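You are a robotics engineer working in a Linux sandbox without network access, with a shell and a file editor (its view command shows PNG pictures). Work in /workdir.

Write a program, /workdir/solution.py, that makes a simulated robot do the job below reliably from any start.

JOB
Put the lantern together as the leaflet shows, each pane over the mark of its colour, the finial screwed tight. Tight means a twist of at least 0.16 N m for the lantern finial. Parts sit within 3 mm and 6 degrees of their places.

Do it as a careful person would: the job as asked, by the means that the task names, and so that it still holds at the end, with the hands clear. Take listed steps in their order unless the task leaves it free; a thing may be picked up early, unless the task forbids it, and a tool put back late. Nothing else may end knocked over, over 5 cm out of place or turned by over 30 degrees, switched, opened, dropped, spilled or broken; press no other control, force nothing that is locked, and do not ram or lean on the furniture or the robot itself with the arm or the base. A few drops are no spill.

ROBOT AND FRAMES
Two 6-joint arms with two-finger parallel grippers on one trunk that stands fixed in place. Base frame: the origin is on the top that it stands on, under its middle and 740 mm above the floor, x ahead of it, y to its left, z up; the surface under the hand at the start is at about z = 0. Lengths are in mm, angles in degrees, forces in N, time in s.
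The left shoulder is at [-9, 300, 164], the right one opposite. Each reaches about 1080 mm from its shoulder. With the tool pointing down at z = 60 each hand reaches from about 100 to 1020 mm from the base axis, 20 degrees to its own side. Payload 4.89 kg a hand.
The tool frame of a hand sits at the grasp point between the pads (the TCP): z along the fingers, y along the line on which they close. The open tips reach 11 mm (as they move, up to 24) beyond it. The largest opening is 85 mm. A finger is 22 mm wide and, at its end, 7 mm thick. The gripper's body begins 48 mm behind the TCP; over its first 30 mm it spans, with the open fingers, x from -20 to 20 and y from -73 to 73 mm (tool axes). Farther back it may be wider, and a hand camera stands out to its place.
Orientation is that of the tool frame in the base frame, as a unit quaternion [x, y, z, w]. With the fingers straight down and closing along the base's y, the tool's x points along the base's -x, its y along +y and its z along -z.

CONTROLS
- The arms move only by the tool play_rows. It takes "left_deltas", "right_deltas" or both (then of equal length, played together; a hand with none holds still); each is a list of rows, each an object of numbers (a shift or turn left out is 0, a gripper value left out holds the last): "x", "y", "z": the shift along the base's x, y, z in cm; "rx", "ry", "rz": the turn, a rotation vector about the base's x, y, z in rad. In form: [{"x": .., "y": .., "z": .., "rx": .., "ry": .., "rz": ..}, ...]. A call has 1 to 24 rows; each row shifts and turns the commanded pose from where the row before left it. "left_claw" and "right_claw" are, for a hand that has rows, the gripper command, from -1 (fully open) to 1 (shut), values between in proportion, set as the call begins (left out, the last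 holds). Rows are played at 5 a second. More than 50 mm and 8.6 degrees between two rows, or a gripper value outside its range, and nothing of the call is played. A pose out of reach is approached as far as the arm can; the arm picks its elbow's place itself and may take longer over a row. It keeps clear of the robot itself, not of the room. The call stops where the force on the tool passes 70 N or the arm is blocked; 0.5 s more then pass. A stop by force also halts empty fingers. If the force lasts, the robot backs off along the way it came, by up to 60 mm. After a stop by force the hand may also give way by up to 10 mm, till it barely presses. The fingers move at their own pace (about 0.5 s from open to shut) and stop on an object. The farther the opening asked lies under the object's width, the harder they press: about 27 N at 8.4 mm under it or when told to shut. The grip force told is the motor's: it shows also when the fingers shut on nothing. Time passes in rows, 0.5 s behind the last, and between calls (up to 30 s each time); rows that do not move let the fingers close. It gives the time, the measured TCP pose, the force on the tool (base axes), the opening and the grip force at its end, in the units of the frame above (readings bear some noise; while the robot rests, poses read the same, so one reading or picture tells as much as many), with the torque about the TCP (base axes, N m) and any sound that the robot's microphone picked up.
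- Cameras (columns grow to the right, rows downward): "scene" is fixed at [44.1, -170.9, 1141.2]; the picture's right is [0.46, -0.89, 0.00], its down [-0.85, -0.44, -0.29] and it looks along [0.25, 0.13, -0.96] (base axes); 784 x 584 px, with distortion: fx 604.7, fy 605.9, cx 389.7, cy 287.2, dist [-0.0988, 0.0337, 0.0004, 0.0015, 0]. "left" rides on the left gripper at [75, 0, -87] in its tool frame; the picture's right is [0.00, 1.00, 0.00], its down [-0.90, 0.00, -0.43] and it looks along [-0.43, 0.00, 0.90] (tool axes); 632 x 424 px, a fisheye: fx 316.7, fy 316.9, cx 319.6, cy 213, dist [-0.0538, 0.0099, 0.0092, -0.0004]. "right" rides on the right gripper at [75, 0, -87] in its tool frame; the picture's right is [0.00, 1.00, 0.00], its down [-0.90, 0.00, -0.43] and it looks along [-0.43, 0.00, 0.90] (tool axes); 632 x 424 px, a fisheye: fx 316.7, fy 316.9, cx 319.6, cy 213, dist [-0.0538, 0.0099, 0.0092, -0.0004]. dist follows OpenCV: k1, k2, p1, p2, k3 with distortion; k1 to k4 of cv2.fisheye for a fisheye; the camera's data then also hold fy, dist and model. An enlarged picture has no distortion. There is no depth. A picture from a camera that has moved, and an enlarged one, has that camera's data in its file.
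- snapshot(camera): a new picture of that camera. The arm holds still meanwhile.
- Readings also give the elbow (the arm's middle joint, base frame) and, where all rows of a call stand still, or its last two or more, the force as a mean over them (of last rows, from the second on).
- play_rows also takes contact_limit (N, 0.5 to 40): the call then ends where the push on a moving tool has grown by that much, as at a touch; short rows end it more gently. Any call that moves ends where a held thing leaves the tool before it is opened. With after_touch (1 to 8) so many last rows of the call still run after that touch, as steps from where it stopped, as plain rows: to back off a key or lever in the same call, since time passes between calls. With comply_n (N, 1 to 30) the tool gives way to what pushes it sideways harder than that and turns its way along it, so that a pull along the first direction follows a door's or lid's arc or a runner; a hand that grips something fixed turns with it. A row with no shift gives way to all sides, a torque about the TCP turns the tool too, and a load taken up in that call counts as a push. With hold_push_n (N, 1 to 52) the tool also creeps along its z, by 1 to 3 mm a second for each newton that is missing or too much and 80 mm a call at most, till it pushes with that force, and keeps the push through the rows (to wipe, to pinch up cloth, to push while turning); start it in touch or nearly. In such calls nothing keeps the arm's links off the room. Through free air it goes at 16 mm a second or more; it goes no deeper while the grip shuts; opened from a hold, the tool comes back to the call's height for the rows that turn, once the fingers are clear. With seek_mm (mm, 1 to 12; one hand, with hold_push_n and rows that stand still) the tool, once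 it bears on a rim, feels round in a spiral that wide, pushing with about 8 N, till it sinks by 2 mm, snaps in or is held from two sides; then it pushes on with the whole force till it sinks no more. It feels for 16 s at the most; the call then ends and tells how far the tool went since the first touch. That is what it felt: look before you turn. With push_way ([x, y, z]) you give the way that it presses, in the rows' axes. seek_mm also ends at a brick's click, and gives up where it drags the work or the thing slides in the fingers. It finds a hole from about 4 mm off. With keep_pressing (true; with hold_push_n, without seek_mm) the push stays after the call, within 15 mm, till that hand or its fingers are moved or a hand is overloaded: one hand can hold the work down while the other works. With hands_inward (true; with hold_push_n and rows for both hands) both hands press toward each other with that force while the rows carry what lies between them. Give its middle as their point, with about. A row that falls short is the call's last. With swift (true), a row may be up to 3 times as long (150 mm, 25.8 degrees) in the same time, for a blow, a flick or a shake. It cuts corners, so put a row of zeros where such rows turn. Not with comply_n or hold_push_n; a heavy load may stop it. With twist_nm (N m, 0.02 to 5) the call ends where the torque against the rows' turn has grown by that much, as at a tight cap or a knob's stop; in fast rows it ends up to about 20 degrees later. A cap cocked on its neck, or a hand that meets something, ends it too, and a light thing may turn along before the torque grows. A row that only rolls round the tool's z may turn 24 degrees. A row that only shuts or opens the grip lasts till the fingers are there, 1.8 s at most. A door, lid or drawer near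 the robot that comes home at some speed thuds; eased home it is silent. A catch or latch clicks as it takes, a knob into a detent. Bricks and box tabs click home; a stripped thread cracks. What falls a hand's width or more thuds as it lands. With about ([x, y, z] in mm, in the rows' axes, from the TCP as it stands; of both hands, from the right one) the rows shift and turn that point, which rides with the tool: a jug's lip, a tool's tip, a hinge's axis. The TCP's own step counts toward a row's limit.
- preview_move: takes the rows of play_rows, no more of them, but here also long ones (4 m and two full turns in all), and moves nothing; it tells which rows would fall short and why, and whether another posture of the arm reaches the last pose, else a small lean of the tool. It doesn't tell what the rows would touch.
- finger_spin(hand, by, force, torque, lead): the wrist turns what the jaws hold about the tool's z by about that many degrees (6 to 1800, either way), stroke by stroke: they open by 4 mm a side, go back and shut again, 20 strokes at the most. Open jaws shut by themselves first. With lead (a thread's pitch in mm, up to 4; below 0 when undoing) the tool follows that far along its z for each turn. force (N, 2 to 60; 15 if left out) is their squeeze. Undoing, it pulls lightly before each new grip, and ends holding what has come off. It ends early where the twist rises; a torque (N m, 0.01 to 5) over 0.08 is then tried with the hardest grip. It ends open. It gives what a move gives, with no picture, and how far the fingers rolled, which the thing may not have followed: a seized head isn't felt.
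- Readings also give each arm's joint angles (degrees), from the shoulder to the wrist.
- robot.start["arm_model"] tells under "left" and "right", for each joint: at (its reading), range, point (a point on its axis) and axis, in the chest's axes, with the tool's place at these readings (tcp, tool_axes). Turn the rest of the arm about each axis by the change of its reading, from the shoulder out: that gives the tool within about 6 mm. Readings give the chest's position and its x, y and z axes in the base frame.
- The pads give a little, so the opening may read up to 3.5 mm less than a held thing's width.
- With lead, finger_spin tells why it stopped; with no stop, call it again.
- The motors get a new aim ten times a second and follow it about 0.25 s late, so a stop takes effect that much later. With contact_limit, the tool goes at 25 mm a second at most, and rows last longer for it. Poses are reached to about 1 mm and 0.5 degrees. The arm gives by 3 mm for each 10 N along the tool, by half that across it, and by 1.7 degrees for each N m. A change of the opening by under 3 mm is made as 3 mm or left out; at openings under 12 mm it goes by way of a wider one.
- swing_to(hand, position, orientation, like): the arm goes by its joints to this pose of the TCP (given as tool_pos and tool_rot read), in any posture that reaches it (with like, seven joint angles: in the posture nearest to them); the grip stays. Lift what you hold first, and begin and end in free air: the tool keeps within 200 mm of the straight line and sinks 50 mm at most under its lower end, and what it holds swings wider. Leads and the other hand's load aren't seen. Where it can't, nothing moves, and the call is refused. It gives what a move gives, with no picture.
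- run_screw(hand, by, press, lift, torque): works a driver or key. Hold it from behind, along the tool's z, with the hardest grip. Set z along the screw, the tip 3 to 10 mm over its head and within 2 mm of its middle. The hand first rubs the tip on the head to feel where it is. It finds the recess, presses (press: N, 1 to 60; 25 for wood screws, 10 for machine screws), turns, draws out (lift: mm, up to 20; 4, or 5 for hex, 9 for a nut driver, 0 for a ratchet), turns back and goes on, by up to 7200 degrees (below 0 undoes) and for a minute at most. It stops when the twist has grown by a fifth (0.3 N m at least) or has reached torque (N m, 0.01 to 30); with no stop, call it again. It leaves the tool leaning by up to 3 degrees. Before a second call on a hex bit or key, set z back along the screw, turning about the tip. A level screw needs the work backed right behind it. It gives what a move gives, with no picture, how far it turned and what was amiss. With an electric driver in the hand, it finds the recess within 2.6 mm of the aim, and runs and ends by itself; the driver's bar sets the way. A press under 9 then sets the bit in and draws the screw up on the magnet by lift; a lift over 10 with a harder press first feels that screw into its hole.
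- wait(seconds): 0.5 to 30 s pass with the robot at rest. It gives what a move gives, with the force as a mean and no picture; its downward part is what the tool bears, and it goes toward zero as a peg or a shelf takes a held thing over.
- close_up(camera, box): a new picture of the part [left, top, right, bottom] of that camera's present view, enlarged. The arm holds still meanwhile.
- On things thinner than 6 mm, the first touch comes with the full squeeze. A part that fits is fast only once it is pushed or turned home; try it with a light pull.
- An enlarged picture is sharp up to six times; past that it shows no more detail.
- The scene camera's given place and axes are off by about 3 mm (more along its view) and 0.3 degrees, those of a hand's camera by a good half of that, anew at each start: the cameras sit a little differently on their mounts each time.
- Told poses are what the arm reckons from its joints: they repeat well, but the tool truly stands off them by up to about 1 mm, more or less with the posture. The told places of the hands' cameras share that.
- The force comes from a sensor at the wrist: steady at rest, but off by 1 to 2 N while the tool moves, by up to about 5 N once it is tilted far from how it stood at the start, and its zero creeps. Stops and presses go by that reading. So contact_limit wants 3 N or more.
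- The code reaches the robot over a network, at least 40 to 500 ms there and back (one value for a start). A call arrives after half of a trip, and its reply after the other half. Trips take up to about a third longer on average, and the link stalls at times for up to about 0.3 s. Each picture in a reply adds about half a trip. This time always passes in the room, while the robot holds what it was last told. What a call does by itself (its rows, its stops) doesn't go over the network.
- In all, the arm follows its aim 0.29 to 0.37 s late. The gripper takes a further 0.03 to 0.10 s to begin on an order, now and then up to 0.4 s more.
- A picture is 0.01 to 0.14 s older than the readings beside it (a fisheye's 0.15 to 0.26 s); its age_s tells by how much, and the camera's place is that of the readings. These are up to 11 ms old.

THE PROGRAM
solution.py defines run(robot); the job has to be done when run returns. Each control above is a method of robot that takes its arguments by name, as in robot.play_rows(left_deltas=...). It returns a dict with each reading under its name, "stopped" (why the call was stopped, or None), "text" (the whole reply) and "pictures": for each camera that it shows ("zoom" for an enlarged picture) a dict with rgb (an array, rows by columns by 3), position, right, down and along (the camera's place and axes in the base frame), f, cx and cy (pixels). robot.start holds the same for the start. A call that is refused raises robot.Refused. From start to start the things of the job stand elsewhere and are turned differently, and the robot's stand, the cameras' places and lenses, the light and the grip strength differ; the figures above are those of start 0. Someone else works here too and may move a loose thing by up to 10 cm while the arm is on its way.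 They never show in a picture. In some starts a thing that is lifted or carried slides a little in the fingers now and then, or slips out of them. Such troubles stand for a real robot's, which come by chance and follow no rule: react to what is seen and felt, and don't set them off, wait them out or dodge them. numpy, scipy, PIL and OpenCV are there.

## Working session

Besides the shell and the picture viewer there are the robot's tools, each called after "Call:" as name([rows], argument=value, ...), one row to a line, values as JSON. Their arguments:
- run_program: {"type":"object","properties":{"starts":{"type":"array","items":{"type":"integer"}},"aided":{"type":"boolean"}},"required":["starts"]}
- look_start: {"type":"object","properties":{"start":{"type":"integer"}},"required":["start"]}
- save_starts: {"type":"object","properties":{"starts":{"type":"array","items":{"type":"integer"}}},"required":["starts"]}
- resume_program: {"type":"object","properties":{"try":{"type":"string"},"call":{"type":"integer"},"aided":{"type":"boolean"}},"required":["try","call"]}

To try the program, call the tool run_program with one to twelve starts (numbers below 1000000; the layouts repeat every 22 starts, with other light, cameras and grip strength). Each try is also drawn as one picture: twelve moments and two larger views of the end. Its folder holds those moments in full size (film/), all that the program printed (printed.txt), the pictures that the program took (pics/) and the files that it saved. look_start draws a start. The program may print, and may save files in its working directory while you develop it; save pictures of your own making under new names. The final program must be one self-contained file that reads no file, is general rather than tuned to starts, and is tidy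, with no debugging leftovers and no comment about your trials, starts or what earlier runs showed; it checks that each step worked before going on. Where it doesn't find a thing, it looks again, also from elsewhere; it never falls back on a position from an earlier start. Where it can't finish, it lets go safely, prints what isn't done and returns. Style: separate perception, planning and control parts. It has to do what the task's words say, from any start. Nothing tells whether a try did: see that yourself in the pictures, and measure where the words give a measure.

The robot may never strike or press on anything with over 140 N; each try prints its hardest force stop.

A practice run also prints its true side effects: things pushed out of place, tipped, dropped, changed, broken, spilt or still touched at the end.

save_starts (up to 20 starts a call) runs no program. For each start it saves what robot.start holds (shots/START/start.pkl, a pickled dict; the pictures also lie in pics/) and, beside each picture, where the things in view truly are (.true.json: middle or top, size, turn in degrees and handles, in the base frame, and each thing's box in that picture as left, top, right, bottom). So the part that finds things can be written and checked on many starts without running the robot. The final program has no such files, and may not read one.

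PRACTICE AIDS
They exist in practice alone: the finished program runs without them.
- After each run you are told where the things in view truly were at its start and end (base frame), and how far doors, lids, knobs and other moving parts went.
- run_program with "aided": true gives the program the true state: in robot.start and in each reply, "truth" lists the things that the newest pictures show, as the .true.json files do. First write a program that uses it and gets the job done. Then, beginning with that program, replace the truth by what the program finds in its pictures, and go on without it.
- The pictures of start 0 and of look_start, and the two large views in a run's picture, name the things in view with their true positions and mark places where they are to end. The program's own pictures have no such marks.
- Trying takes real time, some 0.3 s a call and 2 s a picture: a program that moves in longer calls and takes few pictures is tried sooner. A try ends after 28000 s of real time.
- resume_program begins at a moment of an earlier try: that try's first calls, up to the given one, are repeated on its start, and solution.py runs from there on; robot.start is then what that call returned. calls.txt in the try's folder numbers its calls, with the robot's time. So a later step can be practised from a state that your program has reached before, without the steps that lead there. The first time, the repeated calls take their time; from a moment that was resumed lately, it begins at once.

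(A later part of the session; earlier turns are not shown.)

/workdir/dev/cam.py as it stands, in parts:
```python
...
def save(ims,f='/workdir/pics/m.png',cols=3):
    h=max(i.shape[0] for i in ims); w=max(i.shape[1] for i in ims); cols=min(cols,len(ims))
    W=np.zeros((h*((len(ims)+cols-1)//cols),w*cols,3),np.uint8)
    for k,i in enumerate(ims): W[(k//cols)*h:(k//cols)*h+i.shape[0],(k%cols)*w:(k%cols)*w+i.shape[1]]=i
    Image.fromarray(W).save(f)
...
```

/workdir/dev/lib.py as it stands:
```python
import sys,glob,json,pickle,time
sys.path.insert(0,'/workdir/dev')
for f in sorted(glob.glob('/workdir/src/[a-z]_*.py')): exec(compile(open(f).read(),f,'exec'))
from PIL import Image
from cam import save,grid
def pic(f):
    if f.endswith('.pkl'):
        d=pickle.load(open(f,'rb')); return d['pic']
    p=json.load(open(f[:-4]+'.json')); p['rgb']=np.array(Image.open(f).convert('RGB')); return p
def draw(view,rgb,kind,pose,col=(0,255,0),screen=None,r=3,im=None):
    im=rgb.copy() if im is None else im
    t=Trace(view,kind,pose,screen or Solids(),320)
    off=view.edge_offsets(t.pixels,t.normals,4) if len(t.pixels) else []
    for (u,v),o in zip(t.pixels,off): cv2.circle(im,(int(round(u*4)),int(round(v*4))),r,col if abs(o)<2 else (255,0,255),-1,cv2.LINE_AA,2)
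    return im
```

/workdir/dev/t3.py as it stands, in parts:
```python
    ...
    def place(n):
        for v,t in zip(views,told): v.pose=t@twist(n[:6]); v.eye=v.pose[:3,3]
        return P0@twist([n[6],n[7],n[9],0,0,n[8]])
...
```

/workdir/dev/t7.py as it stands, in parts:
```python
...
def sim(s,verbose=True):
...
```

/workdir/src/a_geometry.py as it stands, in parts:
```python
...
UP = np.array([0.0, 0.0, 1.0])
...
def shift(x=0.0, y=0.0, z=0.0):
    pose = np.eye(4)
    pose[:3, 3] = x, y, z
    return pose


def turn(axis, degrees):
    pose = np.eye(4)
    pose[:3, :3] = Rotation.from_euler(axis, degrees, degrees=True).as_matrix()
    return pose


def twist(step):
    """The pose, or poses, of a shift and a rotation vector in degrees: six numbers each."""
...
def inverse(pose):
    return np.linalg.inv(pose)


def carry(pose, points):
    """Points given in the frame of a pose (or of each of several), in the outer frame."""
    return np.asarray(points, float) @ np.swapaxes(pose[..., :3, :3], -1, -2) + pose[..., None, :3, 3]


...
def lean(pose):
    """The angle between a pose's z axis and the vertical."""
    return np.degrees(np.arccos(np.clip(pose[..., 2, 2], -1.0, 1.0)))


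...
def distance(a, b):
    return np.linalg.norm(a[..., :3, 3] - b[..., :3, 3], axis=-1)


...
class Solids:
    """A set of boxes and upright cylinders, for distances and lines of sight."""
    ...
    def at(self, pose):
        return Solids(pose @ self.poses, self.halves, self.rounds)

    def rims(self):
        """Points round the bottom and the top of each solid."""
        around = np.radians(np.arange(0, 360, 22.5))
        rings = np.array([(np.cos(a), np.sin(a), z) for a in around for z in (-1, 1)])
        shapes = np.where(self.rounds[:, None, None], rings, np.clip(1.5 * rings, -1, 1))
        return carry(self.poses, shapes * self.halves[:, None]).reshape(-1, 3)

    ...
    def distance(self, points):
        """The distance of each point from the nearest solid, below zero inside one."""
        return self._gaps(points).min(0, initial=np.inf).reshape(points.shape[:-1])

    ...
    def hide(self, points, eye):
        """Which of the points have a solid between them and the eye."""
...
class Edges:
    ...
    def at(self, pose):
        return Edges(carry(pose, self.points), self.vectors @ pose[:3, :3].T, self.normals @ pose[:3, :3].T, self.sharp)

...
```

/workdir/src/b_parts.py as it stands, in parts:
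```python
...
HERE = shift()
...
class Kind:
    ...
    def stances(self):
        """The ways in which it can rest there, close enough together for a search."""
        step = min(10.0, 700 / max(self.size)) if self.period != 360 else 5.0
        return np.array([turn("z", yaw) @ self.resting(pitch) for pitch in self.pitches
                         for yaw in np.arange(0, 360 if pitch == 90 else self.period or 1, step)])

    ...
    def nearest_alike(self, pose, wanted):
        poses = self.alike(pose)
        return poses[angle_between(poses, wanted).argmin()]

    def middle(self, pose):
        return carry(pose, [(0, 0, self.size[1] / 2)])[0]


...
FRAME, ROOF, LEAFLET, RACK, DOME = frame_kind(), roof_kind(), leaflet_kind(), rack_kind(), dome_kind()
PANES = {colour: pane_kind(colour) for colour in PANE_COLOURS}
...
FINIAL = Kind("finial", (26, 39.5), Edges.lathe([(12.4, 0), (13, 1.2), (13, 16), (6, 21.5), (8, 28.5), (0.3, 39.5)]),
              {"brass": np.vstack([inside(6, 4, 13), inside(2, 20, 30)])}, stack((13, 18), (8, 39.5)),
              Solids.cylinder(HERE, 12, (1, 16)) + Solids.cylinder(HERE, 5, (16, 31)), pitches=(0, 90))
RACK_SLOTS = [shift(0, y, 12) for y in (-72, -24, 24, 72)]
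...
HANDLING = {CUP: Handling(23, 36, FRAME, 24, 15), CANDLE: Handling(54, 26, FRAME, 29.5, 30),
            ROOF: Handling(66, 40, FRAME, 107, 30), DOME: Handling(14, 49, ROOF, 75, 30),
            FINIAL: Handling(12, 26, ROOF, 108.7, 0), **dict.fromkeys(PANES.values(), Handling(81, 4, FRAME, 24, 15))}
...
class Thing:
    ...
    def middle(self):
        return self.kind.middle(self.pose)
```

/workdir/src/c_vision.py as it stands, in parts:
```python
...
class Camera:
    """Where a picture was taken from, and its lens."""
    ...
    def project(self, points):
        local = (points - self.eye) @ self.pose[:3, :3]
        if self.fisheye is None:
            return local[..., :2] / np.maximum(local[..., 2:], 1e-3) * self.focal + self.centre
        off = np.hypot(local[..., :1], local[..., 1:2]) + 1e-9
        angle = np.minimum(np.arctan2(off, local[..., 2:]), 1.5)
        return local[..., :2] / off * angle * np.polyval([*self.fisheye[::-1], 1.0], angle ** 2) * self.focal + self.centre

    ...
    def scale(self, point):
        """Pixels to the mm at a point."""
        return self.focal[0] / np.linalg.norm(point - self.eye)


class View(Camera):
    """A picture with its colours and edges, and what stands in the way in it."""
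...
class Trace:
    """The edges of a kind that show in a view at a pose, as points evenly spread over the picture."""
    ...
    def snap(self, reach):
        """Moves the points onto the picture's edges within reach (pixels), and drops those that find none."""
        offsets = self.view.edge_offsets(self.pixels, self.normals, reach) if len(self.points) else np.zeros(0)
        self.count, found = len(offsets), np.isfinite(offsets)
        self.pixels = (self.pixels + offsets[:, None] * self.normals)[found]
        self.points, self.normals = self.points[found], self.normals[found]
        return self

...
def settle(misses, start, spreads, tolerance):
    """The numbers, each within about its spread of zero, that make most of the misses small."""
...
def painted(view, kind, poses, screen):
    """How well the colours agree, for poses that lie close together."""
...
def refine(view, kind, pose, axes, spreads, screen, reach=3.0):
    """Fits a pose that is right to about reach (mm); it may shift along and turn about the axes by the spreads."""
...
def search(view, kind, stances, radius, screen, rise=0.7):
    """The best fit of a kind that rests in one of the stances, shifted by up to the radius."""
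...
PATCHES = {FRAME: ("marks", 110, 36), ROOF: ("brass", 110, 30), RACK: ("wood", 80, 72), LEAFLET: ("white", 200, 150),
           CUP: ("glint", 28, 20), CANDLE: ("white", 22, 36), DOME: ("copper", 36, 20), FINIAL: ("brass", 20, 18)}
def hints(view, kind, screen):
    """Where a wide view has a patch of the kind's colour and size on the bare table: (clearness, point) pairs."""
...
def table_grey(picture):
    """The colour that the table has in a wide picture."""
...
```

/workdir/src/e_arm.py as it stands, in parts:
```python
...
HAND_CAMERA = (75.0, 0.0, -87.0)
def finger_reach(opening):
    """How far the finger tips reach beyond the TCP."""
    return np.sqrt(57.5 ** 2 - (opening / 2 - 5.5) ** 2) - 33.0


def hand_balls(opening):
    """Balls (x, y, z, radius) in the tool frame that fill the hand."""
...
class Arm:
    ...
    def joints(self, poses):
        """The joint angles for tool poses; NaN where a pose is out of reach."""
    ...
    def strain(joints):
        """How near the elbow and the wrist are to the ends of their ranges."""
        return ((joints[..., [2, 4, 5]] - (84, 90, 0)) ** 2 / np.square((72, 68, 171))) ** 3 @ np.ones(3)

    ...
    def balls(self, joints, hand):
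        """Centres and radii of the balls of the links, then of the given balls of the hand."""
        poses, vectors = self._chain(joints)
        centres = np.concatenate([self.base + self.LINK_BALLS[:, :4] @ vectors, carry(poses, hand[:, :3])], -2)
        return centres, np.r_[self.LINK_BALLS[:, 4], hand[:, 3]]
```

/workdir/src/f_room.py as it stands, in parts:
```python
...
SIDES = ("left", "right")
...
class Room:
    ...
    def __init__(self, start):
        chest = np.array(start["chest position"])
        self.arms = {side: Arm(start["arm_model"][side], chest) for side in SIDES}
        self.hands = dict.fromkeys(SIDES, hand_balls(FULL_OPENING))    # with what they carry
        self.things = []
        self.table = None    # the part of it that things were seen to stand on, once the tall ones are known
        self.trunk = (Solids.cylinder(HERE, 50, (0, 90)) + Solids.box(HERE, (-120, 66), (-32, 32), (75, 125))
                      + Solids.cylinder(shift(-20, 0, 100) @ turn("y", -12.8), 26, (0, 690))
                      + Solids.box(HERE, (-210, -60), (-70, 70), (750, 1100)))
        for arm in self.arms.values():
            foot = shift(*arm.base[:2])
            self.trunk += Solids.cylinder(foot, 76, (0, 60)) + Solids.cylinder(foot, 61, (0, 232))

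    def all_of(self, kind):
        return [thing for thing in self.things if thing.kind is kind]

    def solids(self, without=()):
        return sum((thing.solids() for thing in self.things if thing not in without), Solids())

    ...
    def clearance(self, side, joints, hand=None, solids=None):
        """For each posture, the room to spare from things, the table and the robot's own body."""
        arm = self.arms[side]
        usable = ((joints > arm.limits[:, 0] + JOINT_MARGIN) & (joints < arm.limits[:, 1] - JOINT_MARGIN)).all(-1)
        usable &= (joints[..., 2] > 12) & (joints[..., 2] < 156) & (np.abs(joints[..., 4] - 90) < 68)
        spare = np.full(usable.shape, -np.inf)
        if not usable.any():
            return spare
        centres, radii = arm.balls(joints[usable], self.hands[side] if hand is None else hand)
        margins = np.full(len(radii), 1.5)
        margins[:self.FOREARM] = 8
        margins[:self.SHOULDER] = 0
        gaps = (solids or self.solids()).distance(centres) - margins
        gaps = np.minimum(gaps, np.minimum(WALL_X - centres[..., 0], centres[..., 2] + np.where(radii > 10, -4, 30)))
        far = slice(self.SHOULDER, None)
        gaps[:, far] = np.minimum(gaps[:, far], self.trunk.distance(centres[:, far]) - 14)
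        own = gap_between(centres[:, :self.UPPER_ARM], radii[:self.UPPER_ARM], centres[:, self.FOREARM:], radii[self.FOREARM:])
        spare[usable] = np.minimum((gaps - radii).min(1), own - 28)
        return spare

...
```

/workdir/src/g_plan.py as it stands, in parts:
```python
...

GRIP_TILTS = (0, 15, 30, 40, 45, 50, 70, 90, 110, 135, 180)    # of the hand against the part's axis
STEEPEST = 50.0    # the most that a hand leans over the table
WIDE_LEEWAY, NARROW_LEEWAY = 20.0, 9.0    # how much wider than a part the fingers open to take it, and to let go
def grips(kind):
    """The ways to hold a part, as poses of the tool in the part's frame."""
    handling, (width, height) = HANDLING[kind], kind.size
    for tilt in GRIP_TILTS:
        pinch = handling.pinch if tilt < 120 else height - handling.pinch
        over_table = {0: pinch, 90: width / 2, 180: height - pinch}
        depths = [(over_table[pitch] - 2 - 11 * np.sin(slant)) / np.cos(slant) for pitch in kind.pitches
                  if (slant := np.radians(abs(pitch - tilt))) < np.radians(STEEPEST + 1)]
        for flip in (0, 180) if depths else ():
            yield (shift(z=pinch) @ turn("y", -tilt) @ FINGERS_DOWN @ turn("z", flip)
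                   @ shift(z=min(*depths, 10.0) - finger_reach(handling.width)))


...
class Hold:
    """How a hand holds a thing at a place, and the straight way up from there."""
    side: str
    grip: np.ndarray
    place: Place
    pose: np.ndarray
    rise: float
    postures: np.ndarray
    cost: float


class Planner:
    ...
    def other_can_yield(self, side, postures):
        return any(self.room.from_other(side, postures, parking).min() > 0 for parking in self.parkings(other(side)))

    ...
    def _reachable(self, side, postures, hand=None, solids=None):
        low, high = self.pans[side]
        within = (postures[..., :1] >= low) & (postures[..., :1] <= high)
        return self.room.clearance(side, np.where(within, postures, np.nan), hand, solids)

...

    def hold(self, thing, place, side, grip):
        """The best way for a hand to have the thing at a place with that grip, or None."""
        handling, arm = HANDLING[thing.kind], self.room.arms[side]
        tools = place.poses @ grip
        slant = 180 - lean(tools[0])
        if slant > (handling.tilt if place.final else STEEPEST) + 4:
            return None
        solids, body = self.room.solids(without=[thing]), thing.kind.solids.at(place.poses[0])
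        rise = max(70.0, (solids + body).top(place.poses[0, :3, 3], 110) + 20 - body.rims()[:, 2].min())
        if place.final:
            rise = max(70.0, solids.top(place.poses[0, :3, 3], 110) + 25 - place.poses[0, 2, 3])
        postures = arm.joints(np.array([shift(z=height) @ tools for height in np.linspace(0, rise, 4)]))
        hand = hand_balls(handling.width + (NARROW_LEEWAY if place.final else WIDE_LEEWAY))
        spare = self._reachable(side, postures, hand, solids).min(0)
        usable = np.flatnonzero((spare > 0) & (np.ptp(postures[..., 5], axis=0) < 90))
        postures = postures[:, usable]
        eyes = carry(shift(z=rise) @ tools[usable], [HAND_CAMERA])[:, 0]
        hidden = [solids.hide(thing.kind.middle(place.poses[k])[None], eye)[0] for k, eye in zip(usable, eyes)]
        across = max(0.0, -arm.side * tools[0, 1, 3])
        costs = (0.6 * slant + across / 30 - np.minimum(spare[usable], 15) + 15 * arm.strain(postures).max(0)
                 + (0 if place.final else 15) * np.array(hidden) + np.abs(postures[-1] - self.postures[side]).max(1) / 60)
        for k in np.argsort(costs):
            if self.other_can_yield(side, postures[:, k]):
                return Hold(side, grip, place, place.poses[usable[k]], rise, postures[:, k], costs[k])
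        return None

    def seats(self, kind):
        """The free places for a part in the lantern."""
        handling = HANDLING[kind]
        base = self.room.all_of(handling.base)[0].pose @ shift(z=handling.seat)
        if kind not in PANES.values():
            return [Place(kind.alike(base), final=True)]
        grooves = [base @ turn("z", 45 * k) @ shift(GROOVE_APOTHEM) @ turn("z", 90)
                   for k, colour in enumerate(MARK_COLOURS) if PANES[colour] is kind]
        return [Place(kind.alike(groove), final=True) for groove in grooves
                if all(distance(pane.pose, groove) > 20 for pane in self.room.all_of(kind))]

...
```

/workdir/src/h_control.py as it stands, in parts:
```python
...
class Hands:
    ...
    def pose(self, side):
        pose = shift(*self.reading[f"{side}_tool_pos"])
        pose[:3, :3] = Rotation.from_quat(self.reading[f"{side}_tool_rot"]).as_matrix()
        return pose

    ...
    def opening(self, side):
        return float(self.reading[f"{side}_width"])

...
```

```bash
cd /workdir && python3 - <<'E'
p='/workdir/src/g_plan.py'; s=open(p).read()
s=s.replace("pinch = handling.pinch if tilt < 120 else height - handling.pinch","pinch = height - handling.pinch if tilt > 120 and 180 in kind.pitches else handling.pinch")
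s=s.replace("(0, 15, 30, 40, 45, 50, 70, 90, 110, 135, 180)","(0, 15, 30, 40, 45, 50, 60, 75, 90, 105, 120, 135, 180)")
open(p,'w').write(s)
E
cat > /tmp/x.py <<'E'
exec(open('/workdir/dev/t7.py').read().split("if __name__=='__main__':\n    for s in map")[0])
R,q=sim(7); t=R.all_of(FINIAL)[0]; print(t.pose.round(2))
for rev in (0,180):
  P=shift(*t.middle())@turn('z',rev)@shift(*-t.middle())@t.pose
  for g in grips(FINIAL):
    T=P@g
    if 180-lean(T)>55: continue
    out=[]
    for side in SIDES:
        j=R.arms[side].joints(np.array([T,shift(z=70)@T])); c,r=R.arms[side].balls(j,hand_balls(46))
        out.append((R.clearance(side,j,hand_balls(46),R.solids([t])).round().tolist(),round((R.trunk.distance(c[:,5:])-r[5:]).min()) if np.isfinite(j).all() else None,round((R.solids([t]).distance(c)-r).min()) if np.isfinite(j).all() else None,j[0,3:].round().tolist()))
    print(rev,round(180-lean(g)),out)
E
python3 /tmp/x.py; python3 - <<'E'
exec(open('/workdir/dev/lib.py').read())
p=pic('/workdir/runs/020_start7/pics/003_left.png'); q=pic('/workdir/runs/020_start7/pics/004_right.png')
ims=[]
for p in (p,q):
    u=Camera(p).project(np.array([85,-2,13.])).astype(int); ims.append(cv2.resize(p['rgb'][max(u[1]-80,0):u[1]+80,max(u[0]-100,0):u[0]+100],None,fx=3.5,fy=3.5,interpolation=cv2.INTER_CUBIC))
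save(ims)
E
```

```text
7: pans [(-15, 158), (-158, 158)] cup:R can:L red:L red:R yel:L yel:L30L gre:L gre:R15 blu:L blu:R15 roo:L dom:L fin: NOPLAN 31s
[[-0.    0.69 -0.72 99.21]
 [-0.   -0.72 -0.69 11.72]
 [-1.    0.    0.   13.  ]
 [ 0.    0.    0.    1.  ]]
0 40 [([-57.0, -41.0], -43, 112, [99.0, 125.0, -36.0]), ([-57.0, -41.0], -43, 130, [230.0, 121.0, -150.0])]
0 40 [([-57.0, -41.0], -43, 112, [99.0, 125.0, 144.0]), ([-57.0, -41.0], -43, 130, [230.0, 121.0, 30.0])]
0 45 [([-52.0, -45.0], -38, 112, [105.0, 122.0, -39.0]), ([-51.0, -37.0], -37, 130, [220.0, 117.0, -149.0])]
0 45 [([-52.0, -45.0], -38, 112, [105.0, 122.0, 141.0]), ([-51.0, -37.0], -37, 130, [220.0, 117.0, 31.0])]
0 50 [([-60.0, -47.0], -46, 112, [110.0, 120.0, -43.0]), ([-47.0, -35.0], -33, 130, [209.0, 113.0, -149.0])]
0 50 [([-60.0, -47.0], -46, 112, [110.0, 120.0, 137.0]), ([-47.0, -35.0], -33, 130, [209.0, 113.0, 31.0])]
0 60 [([-54.0, -32.0], -40, 112, [120.0, 114.0, -50.0]), ([-54.0, -32.0], -40, 118, [190.0, 106.0, -150.0])]
0 60 [([-54.0, -32.0], -40, 112, [120.0, 114.0, 130.0]), ([-54.0, -32.0], -40, 127, [190.0, 106.0, 30.0])]
0 75 [([-38.0, -30.0], -24, 75, [133.0, 103.0, -60.0]), ([-38.0, -30.0], -24, 79, [165.0, 97.0, -153.0])]
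0 75 [([-38.0, -30.0], -24, 75, [133.0, 103.0, 120.0]), ([-38.0, -30.0], -24, 113, [165.0, 97.0, 27.0])]
0 90 [([-36.0, -30.0], -22, 27, [144.0, 90.0, -69.0]), ([-36.0, -30.0], -22, 45, [143.0, 90.0, -157.0])]
0 90 [([-25.0, -30.0], -16, 27, [144.0, 90.0, 111.0]), ([-25.0, -30.0], -16, 81, [143.0, 90.0, 23.0])]
0 105 [([-19.0, -21.0], -7, 11, [150.0, 75.0, -78.0]), ([-19.0, -21.0], -7, 18, [124.0, 85.0, -160.0])]
0 105 [([-14.0, -21.0], -7, 11, [150.0, 75.0, 102.0]), ([-14.0, -21.0], -7, 52, [124.0, 85.0, 20.0])]
0 120 [([0.0, -16.0], -2, 1, [153.0, 60.0, -89.0]), ([0.0, -16.0], -2, 1, [106.0, 81.0, -165.0])]
0 120 [([-0.0, -16.0], -2, 22, [153.0, 60.0, 91.0]), ([-0.0, -16.0], -2, 28, [106.0, 81.0, 15.0])]
0 135 [([-31.0, -17.0], -1, -29, [151.0, 46.0, -103.0]), ([-31.0, -17.0], -1, -29, [90.0, 79.0, -169.0])]
0 135 [([-31.0, -15.0], -1, -29, [151.0, 46.0, 77.0]), ([-31.0, -15.0], -1, -29, [90.0, 79.0, 11.0])]
180 40 [([-41.0, -25.0], -11, -39, [153.0, 41.0, 75.0]), ([-41.0, -25.0], -11, -39, [86.0, 78.0, 10.0])]
180 40 [([-41.0, -25.0], -11, -39, [153.0, 41.0, -105.0]), ([-41.0, -25.0], -11, -39, [86.0, 78.0, -170.0])]
180 45 [([-23.0, -25.0], -11, -22, [154.0, 45.0, 80.0]), ([-23.0, -25.0], -11, -22, [91.0, 78.0, 12.0])]
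180 45 [([-23.0, -25.0], -11, -22, [154.0, 45.0, -100.0]), ([-23.0, -25.0], -11, -22, [91.0, 78.0, -168.0])]
180 50 [([-8.0, -25.0], -11, 4, [155.0, 50.0, 85.0]), ([-8.0, -25.0], -11, 4, [96.0, 79.0, 13.0])]
180 50 [([-8.0, -25.0], -11, 2, [155.0, 50.0, -95.0]), ([-8.0, -25.0], -11, 2, [96.0, 79.0, -167.0])]
180 60 [([-11.0, -27.0], -13, 17, [156.0, 60.0, 94.0]), ([-11.0, -27.0], -13, 42, [107.0, 81.0, 16.0])]
180 60 [([-11.0, -27.0], -13, 15, [156.0, 60.0, -86.0]), ([-11.0, -27.0], -13, 15, [107.0, 81.0, -164.0])]
180 75 [([-23.0, -30.0], -16, 7, [151.0, 75.0, 104.0]), ([-23.0, -30.0], -16, 67, [125.0, 85.0, 20.0])]
180 75 [([-26.0, -30.0], -16, 7, [151.0, 75.0, -76.0]), ([-26.0, -30.0], -16, 33, [125.0, 85.0, -160.0])]
180 90 [([-36.0, -31.0], -22, 35, [143.0, 90.0, 113.0]), ([-36.0, -31.0], -22, 96, [144.0, 90.0, 24.0])]
180 90 [([-36.0, -31.0], -22, 35, [143.0, 90.0, -67.0]), ([-36.0, -31.0], -22, 61, [144.0, 90.0, -156.0])]
180 105 [([-48.0, -36.0], -34, 88, [132.0, 103.0, 122.0]), ([-48.0, -36.0], -34, 129, [165.0, 97.0, 28.0])]
180 105 [([-48.0, -36.0], -34, 88, [132.0, 103.0, -58.0]), ([-48.0, -36.0], -34, 94, [165.0, 97.0, -152.0])]
180 120 [([-54.0, -39.0], -40, 112, [119.0, 113.0, 131.0]), ([-54.0, -39.0], -40, 138, [191.0, 107.0, 31.0])]
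180 120 [([-54.0, -39.0], -40, 112, [119.0, 113.0, -49.0]), ([-54.0, -39.0], -40, 133, [191.0, 107.0, -149.0])]
180 135 [([-52.0, -43.0], -38, 112, [103.0, 122.0, 142.0]), ([-52.0, -43.0], -38, 140, [220.0, 118.0, 32.0])]
180 135 [([-52.0, -43.0], -38, 112, [103.0, 122.0, -38.0]), ([-52.0, -43.0], -38, 140, [220.0, 118.0, -148.0])]
```

View /workdir/pics/m.png

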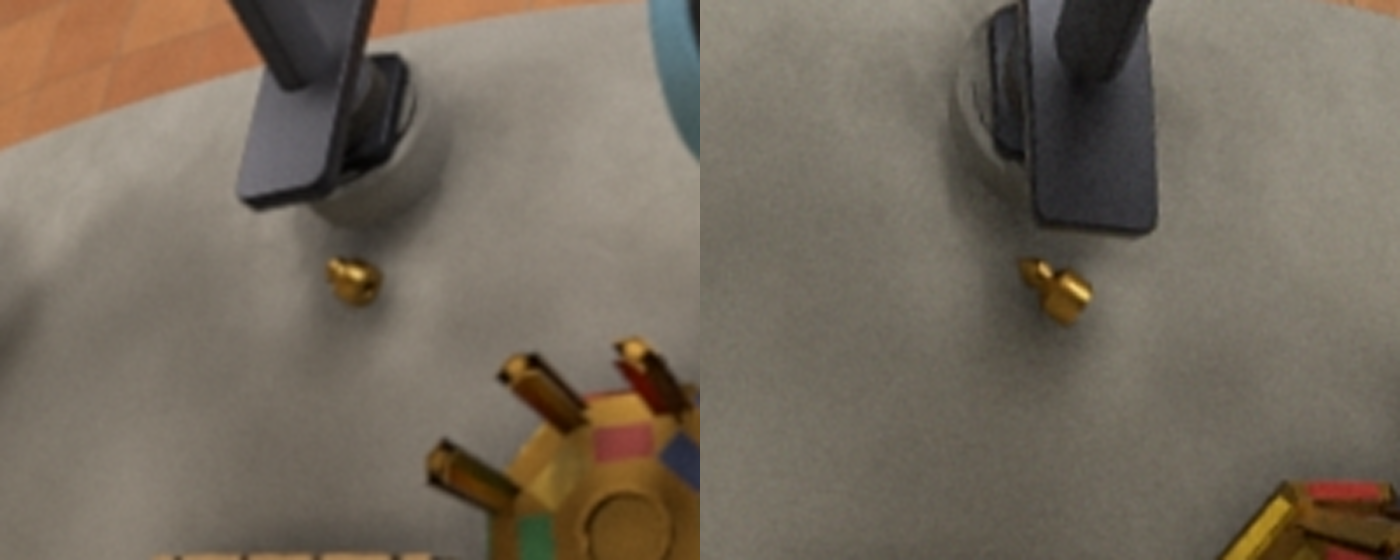

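```bash
cd /workdir && python3 - <<'E'
p='/workdir/src/g_plan.py'; s=open(p).read()
a=s.index("    def hold(self"); b=s.index("    def seats")
s=s[:a]+'''    def hold(self, thing, place, side, grip):
        """The best way for a hand to have the thing at a place with that grip, or None."""
        handling, arm = HANDLING[thing.kind], self.room.arms[side]
        poses, tools = place.poses, place.poses @ grip
        slant = 180 - lean(tools[0])
        if slant > (handling.tilt if place.final else STEEPEST) + 4:
            return None
        solids, body = self.room.solids(without=[thing]), thing.kind.solids.at(poses[0])
        top = (solids if place.final else solids + body).top(poses[0, :3, 3], 110)
        lifts = np.tile(max(70.0, top + 22 - body.rims()[:, 2].min()) * UP, (len(poses), 1))
        if slant > 5 and not place.final:
            lifts = np.vstack([lifts, tools[:, :3, 2] * lifts[:, 2:] / tools[:, 2:3, 2]])
            poses, tools = np.vstack([poses, poses]), np.vstack([tools, tools])
        lines = twist(np.pad(np.linspace(0 * lifts, lifts, 4).reshape(-1, 3), ((0, 0), (0, 3)))).reshape(4, -1, 4, 4) @ tools
        postures = arm.joints(lines)
        hand = hand_balls(handling.width + (NARROW_LEEWAY if place.final else WIDE_LEEWAY))
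        spare = self._reachable(side, postures, hand, solids).min(0)
        holds = []
        for k in np.flatnonzero((spare > 0) & (np.ptp(postures[..., 5], axis=0) < 90)):
            hidden = not place.final and solids.hide(thing.kind.middle(poses[k])[None], carry(lines[-1, k], [HAND_CAMERA]))[0]
            across = max(0.0, -arm.side * tools[k, 1, 3])
            cost = (0.6 * slant + across / 30 + np.hypot(*lifts[k, :2]) / 40 + 15 * hidden - min(spare[k], 15)
                    + 15 * arm.strain(postures[:, k]).max() + np.abs(postures[-1, k] - self.postures[side]).max() / 60)
            holds.append(Hold(side, grip, place, poses[k], shift(*lifts[k]), postures[:, k], cost))
        holds.sort(key=lambda hold: hold.cost)
        return next((hold for hold in holds if self.other_can_yield(side, hold.postures)), None)

'''+s[b:]
s=s.replace("    rise: float\n","    lift: np.ndarray\n").replace("and the straight way up from there","and the straight way out from there")
open(p,'w').write(s)
p='/workdir/src/f_room.py'; s=open(p).read()
s=s.replace("(-120, 66), (-32, 32), (75, 125))","(-120, 64), (-31, 31), (80, 112))").replace("self.trunk.distance(centres[:, far]) - 14","self.trunk.distance(centres[:, far]) - 11")
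open(p,'w').write(s)
E
cat > src/d_eyes.py <<'E'


# ============================================================================ perception: finding and measuring

class Eyes:
    """The hand cameras, used from where the hands stand."""

    def __init__(self, robot, hands, room):
        self.robot, self.hands, self.room = robot, hands, room
        self.lenses = robot.start["pictures"]
        self.mounts = {side: inverse(hands.pose(side)) @ Camera(self.lenses[side]).pose for side in SIDES}
        self.corrections = {}    # from where a camera is told to be to where it is
        self.greys = {}

    def _view(self, side, picture):
        balls = [np.column_stack(arm.balls(self.hands.joints(name), hand_balls(self.hands.opening(name))))
                 for name, arm in self.room.arms.items()]
        return View(picture, Camera(picture).pose @ self.corrections.get(side, HERE), self.greys[side], np.vstack(balls))

    def wide(self, side):
        picture = self.robot.snapshot(camera=side)["pictures"][side]
        self.greys.setdefault(side, table_grey(picture))
        return self._view(side, picture)

    def close(self, side, point, size):
        """An enlarged view that spans the size (mm) about a point."""
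        camera = Camera(self.lenses[side], self.hands.pose(side) @ self.mounts[side])
        half = np.clip(size / 2 * camera.scale(point), 53, 200)
        centre = np.clip(camera.project(point), half, camera.size - 1 - half)
        box = [int(edge) for edge in (*(centre - half), *(centre + half))]
        return self._view(side, self.robot.close_up(camera=side, box=box)["pictures"]["zoom"])

    def screen(self, thing=None):
        """What may stand in front of a thing."""
        return self.room.solids(without=[thing]) + self.room.trunk + self.room.carried(self.hands)

    def discover(self, views, kind, tries):
        """The best fit of a kind that is not in the room yet, among the clearest hints in wide views; or None."""
        screen, radius = self.screen(), PATCHES[kind][2]
        leads = [(clearness, side, point) for side, view in views.items() for clearness, point in hints(view, kind, screen)]
        fits = []
        for _, side, point in sorted(leads, key=lambda lead: -lead[0])[:tries]:
            view = views[side] if kind is LEAFLET else self.close(side, point, max(kind.size) + 2 * radius)
            fit = search(view, kind, shift(*point[:2]) @ kind.stances(), radius, screen)
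            if fit.good and self.room.vacant(fit.kind, fit.pose):
                fits.append(fit)
                if fit.sure:
                    break
        return max(fits, key=lambda fit: fit.merit, default=None)

    def measure(self, side, thing, radius=12.0):
        """Fits a known thing anew, whichever way it has turned."""
        kind, (x, y, _) = thing.kind, thing.middle()
        view = self.close(side, thing.middle(), 1.2 * max(kind.size) + 2 * radius)
        floor = thing.pose[2, 3] if thing.fitted else 0.0
        fit = search(view, kind, shift(x, y, floor) @ kind.stances(), radius, self.screen(thing))
        fit.pose = kind.nearest_alike(fit.pose, thing.pose)
        return fit

    def read_rack(self, side, rack):
        """The best fitting pane for each slot of a rack."""
        view, fits = self.close(side, rack.pose[:3, 3] + 65 * UP, 230), []
        for slot in rack.pose @ np.array(RACK_SLOTS):
            screen = self.screen(self.room.nearest_in(rack, slot))
            poses = np.array([slot @ shift(x) @ turn("x", tilt) for x in range(-12, 13, 3) for tilt in np.arange(-7, 8, 1.4)])
            scores = {kind: painted(view, kind, poses, screen) for kind in PANES.values()}
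            kind = max(scores, key=lambda kind: scores[kind].max())
            best = poses[scores[kind] > 0.9 * scores[kind].max() - 1e-6]
            fits.append(refine(view, kind, best[np.argsort(distance(best, slot))[0]], slot, (5, 0.7, 0.5, 4, 0.5, 1), screen, 4))
        return fits

    def in_hand(self, side, kind, grip):
        """Fits a held part, which may have slid down between the pads."""
        tool = self.hands.pose(side)
        pose, pinch = tool @ inverse(grip), tool @ shift(z=finger_reach(HANDLING[kind].width) - 10)
        view = self.close(side, kind.middle(pose), 1.6 * max(kind.size))
        fits = [refine(view, kind, shift(z=-slid) @ pose, pinch, (1.5, 0.3, 4, 0.5, 3, 1), Solids(), 2) for slid in (0, 3, 6, 10)]
        return max(fits, key=lambda fit: fit.support)

    def confirm(self, side, thing):
        """Fits a part where it should be in the lantern."""
        view = self.close(side, thing.middle(), 1.3 * max(thing.kind.size) + 10)
        return refine(view, thing.kind, thing.pose, shift(*thing.middle()), (1.5, 1.5, 2, 1.5, 1.5, 2), self.screen(thing), 2.5)

    def calibrate(self, side, sightings, screen):
        """Finds how a camera sits on its hand from views of one thing from several sides, each with its fit."""
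        def arrange(numbers):
            for (view, _), pose in zip(sightings, told):
                view.place(pose @ twist(numbers[:6]))
            return first @ twist([*numbers[6:9], 0, 0, numbers[9]])

        def misses(numbers):
            pose = arrange(numbers)
            return np.concatenate([trace.misses(pose) / trace.view.scale(pose[:3, 3]) for trace in traces])

        told, kind = [view.pose for view, _ in sightings], sightings[0][1].kind
        first = sightings[0][1].pose.copy()
        first[:2, 3] = np.mean([fit.pose[:2, 3] for _, fit in sightings], axis=0)
        numbers = np.zeros(10)
        for reach in (4, 2.5, 1.5, 0.8, 0.6):
            pose = arrange(numbers)
            traces = [Trace(view, kind, pose, screen, 400).snap(max(3, reach * view.scale(pose[:3, 3]))) for view, _ in sightings]
            numbers = settle(misses, numbers, (2, 2, 2, 0.2, 0.2, 0.2, 5, 5, 0.5, 2), reach / 3)
        return twist(numbers[:6]), arrange(numbers), np.median(np.abs(misses(numbers)))
E
```

```text
(no output)
```

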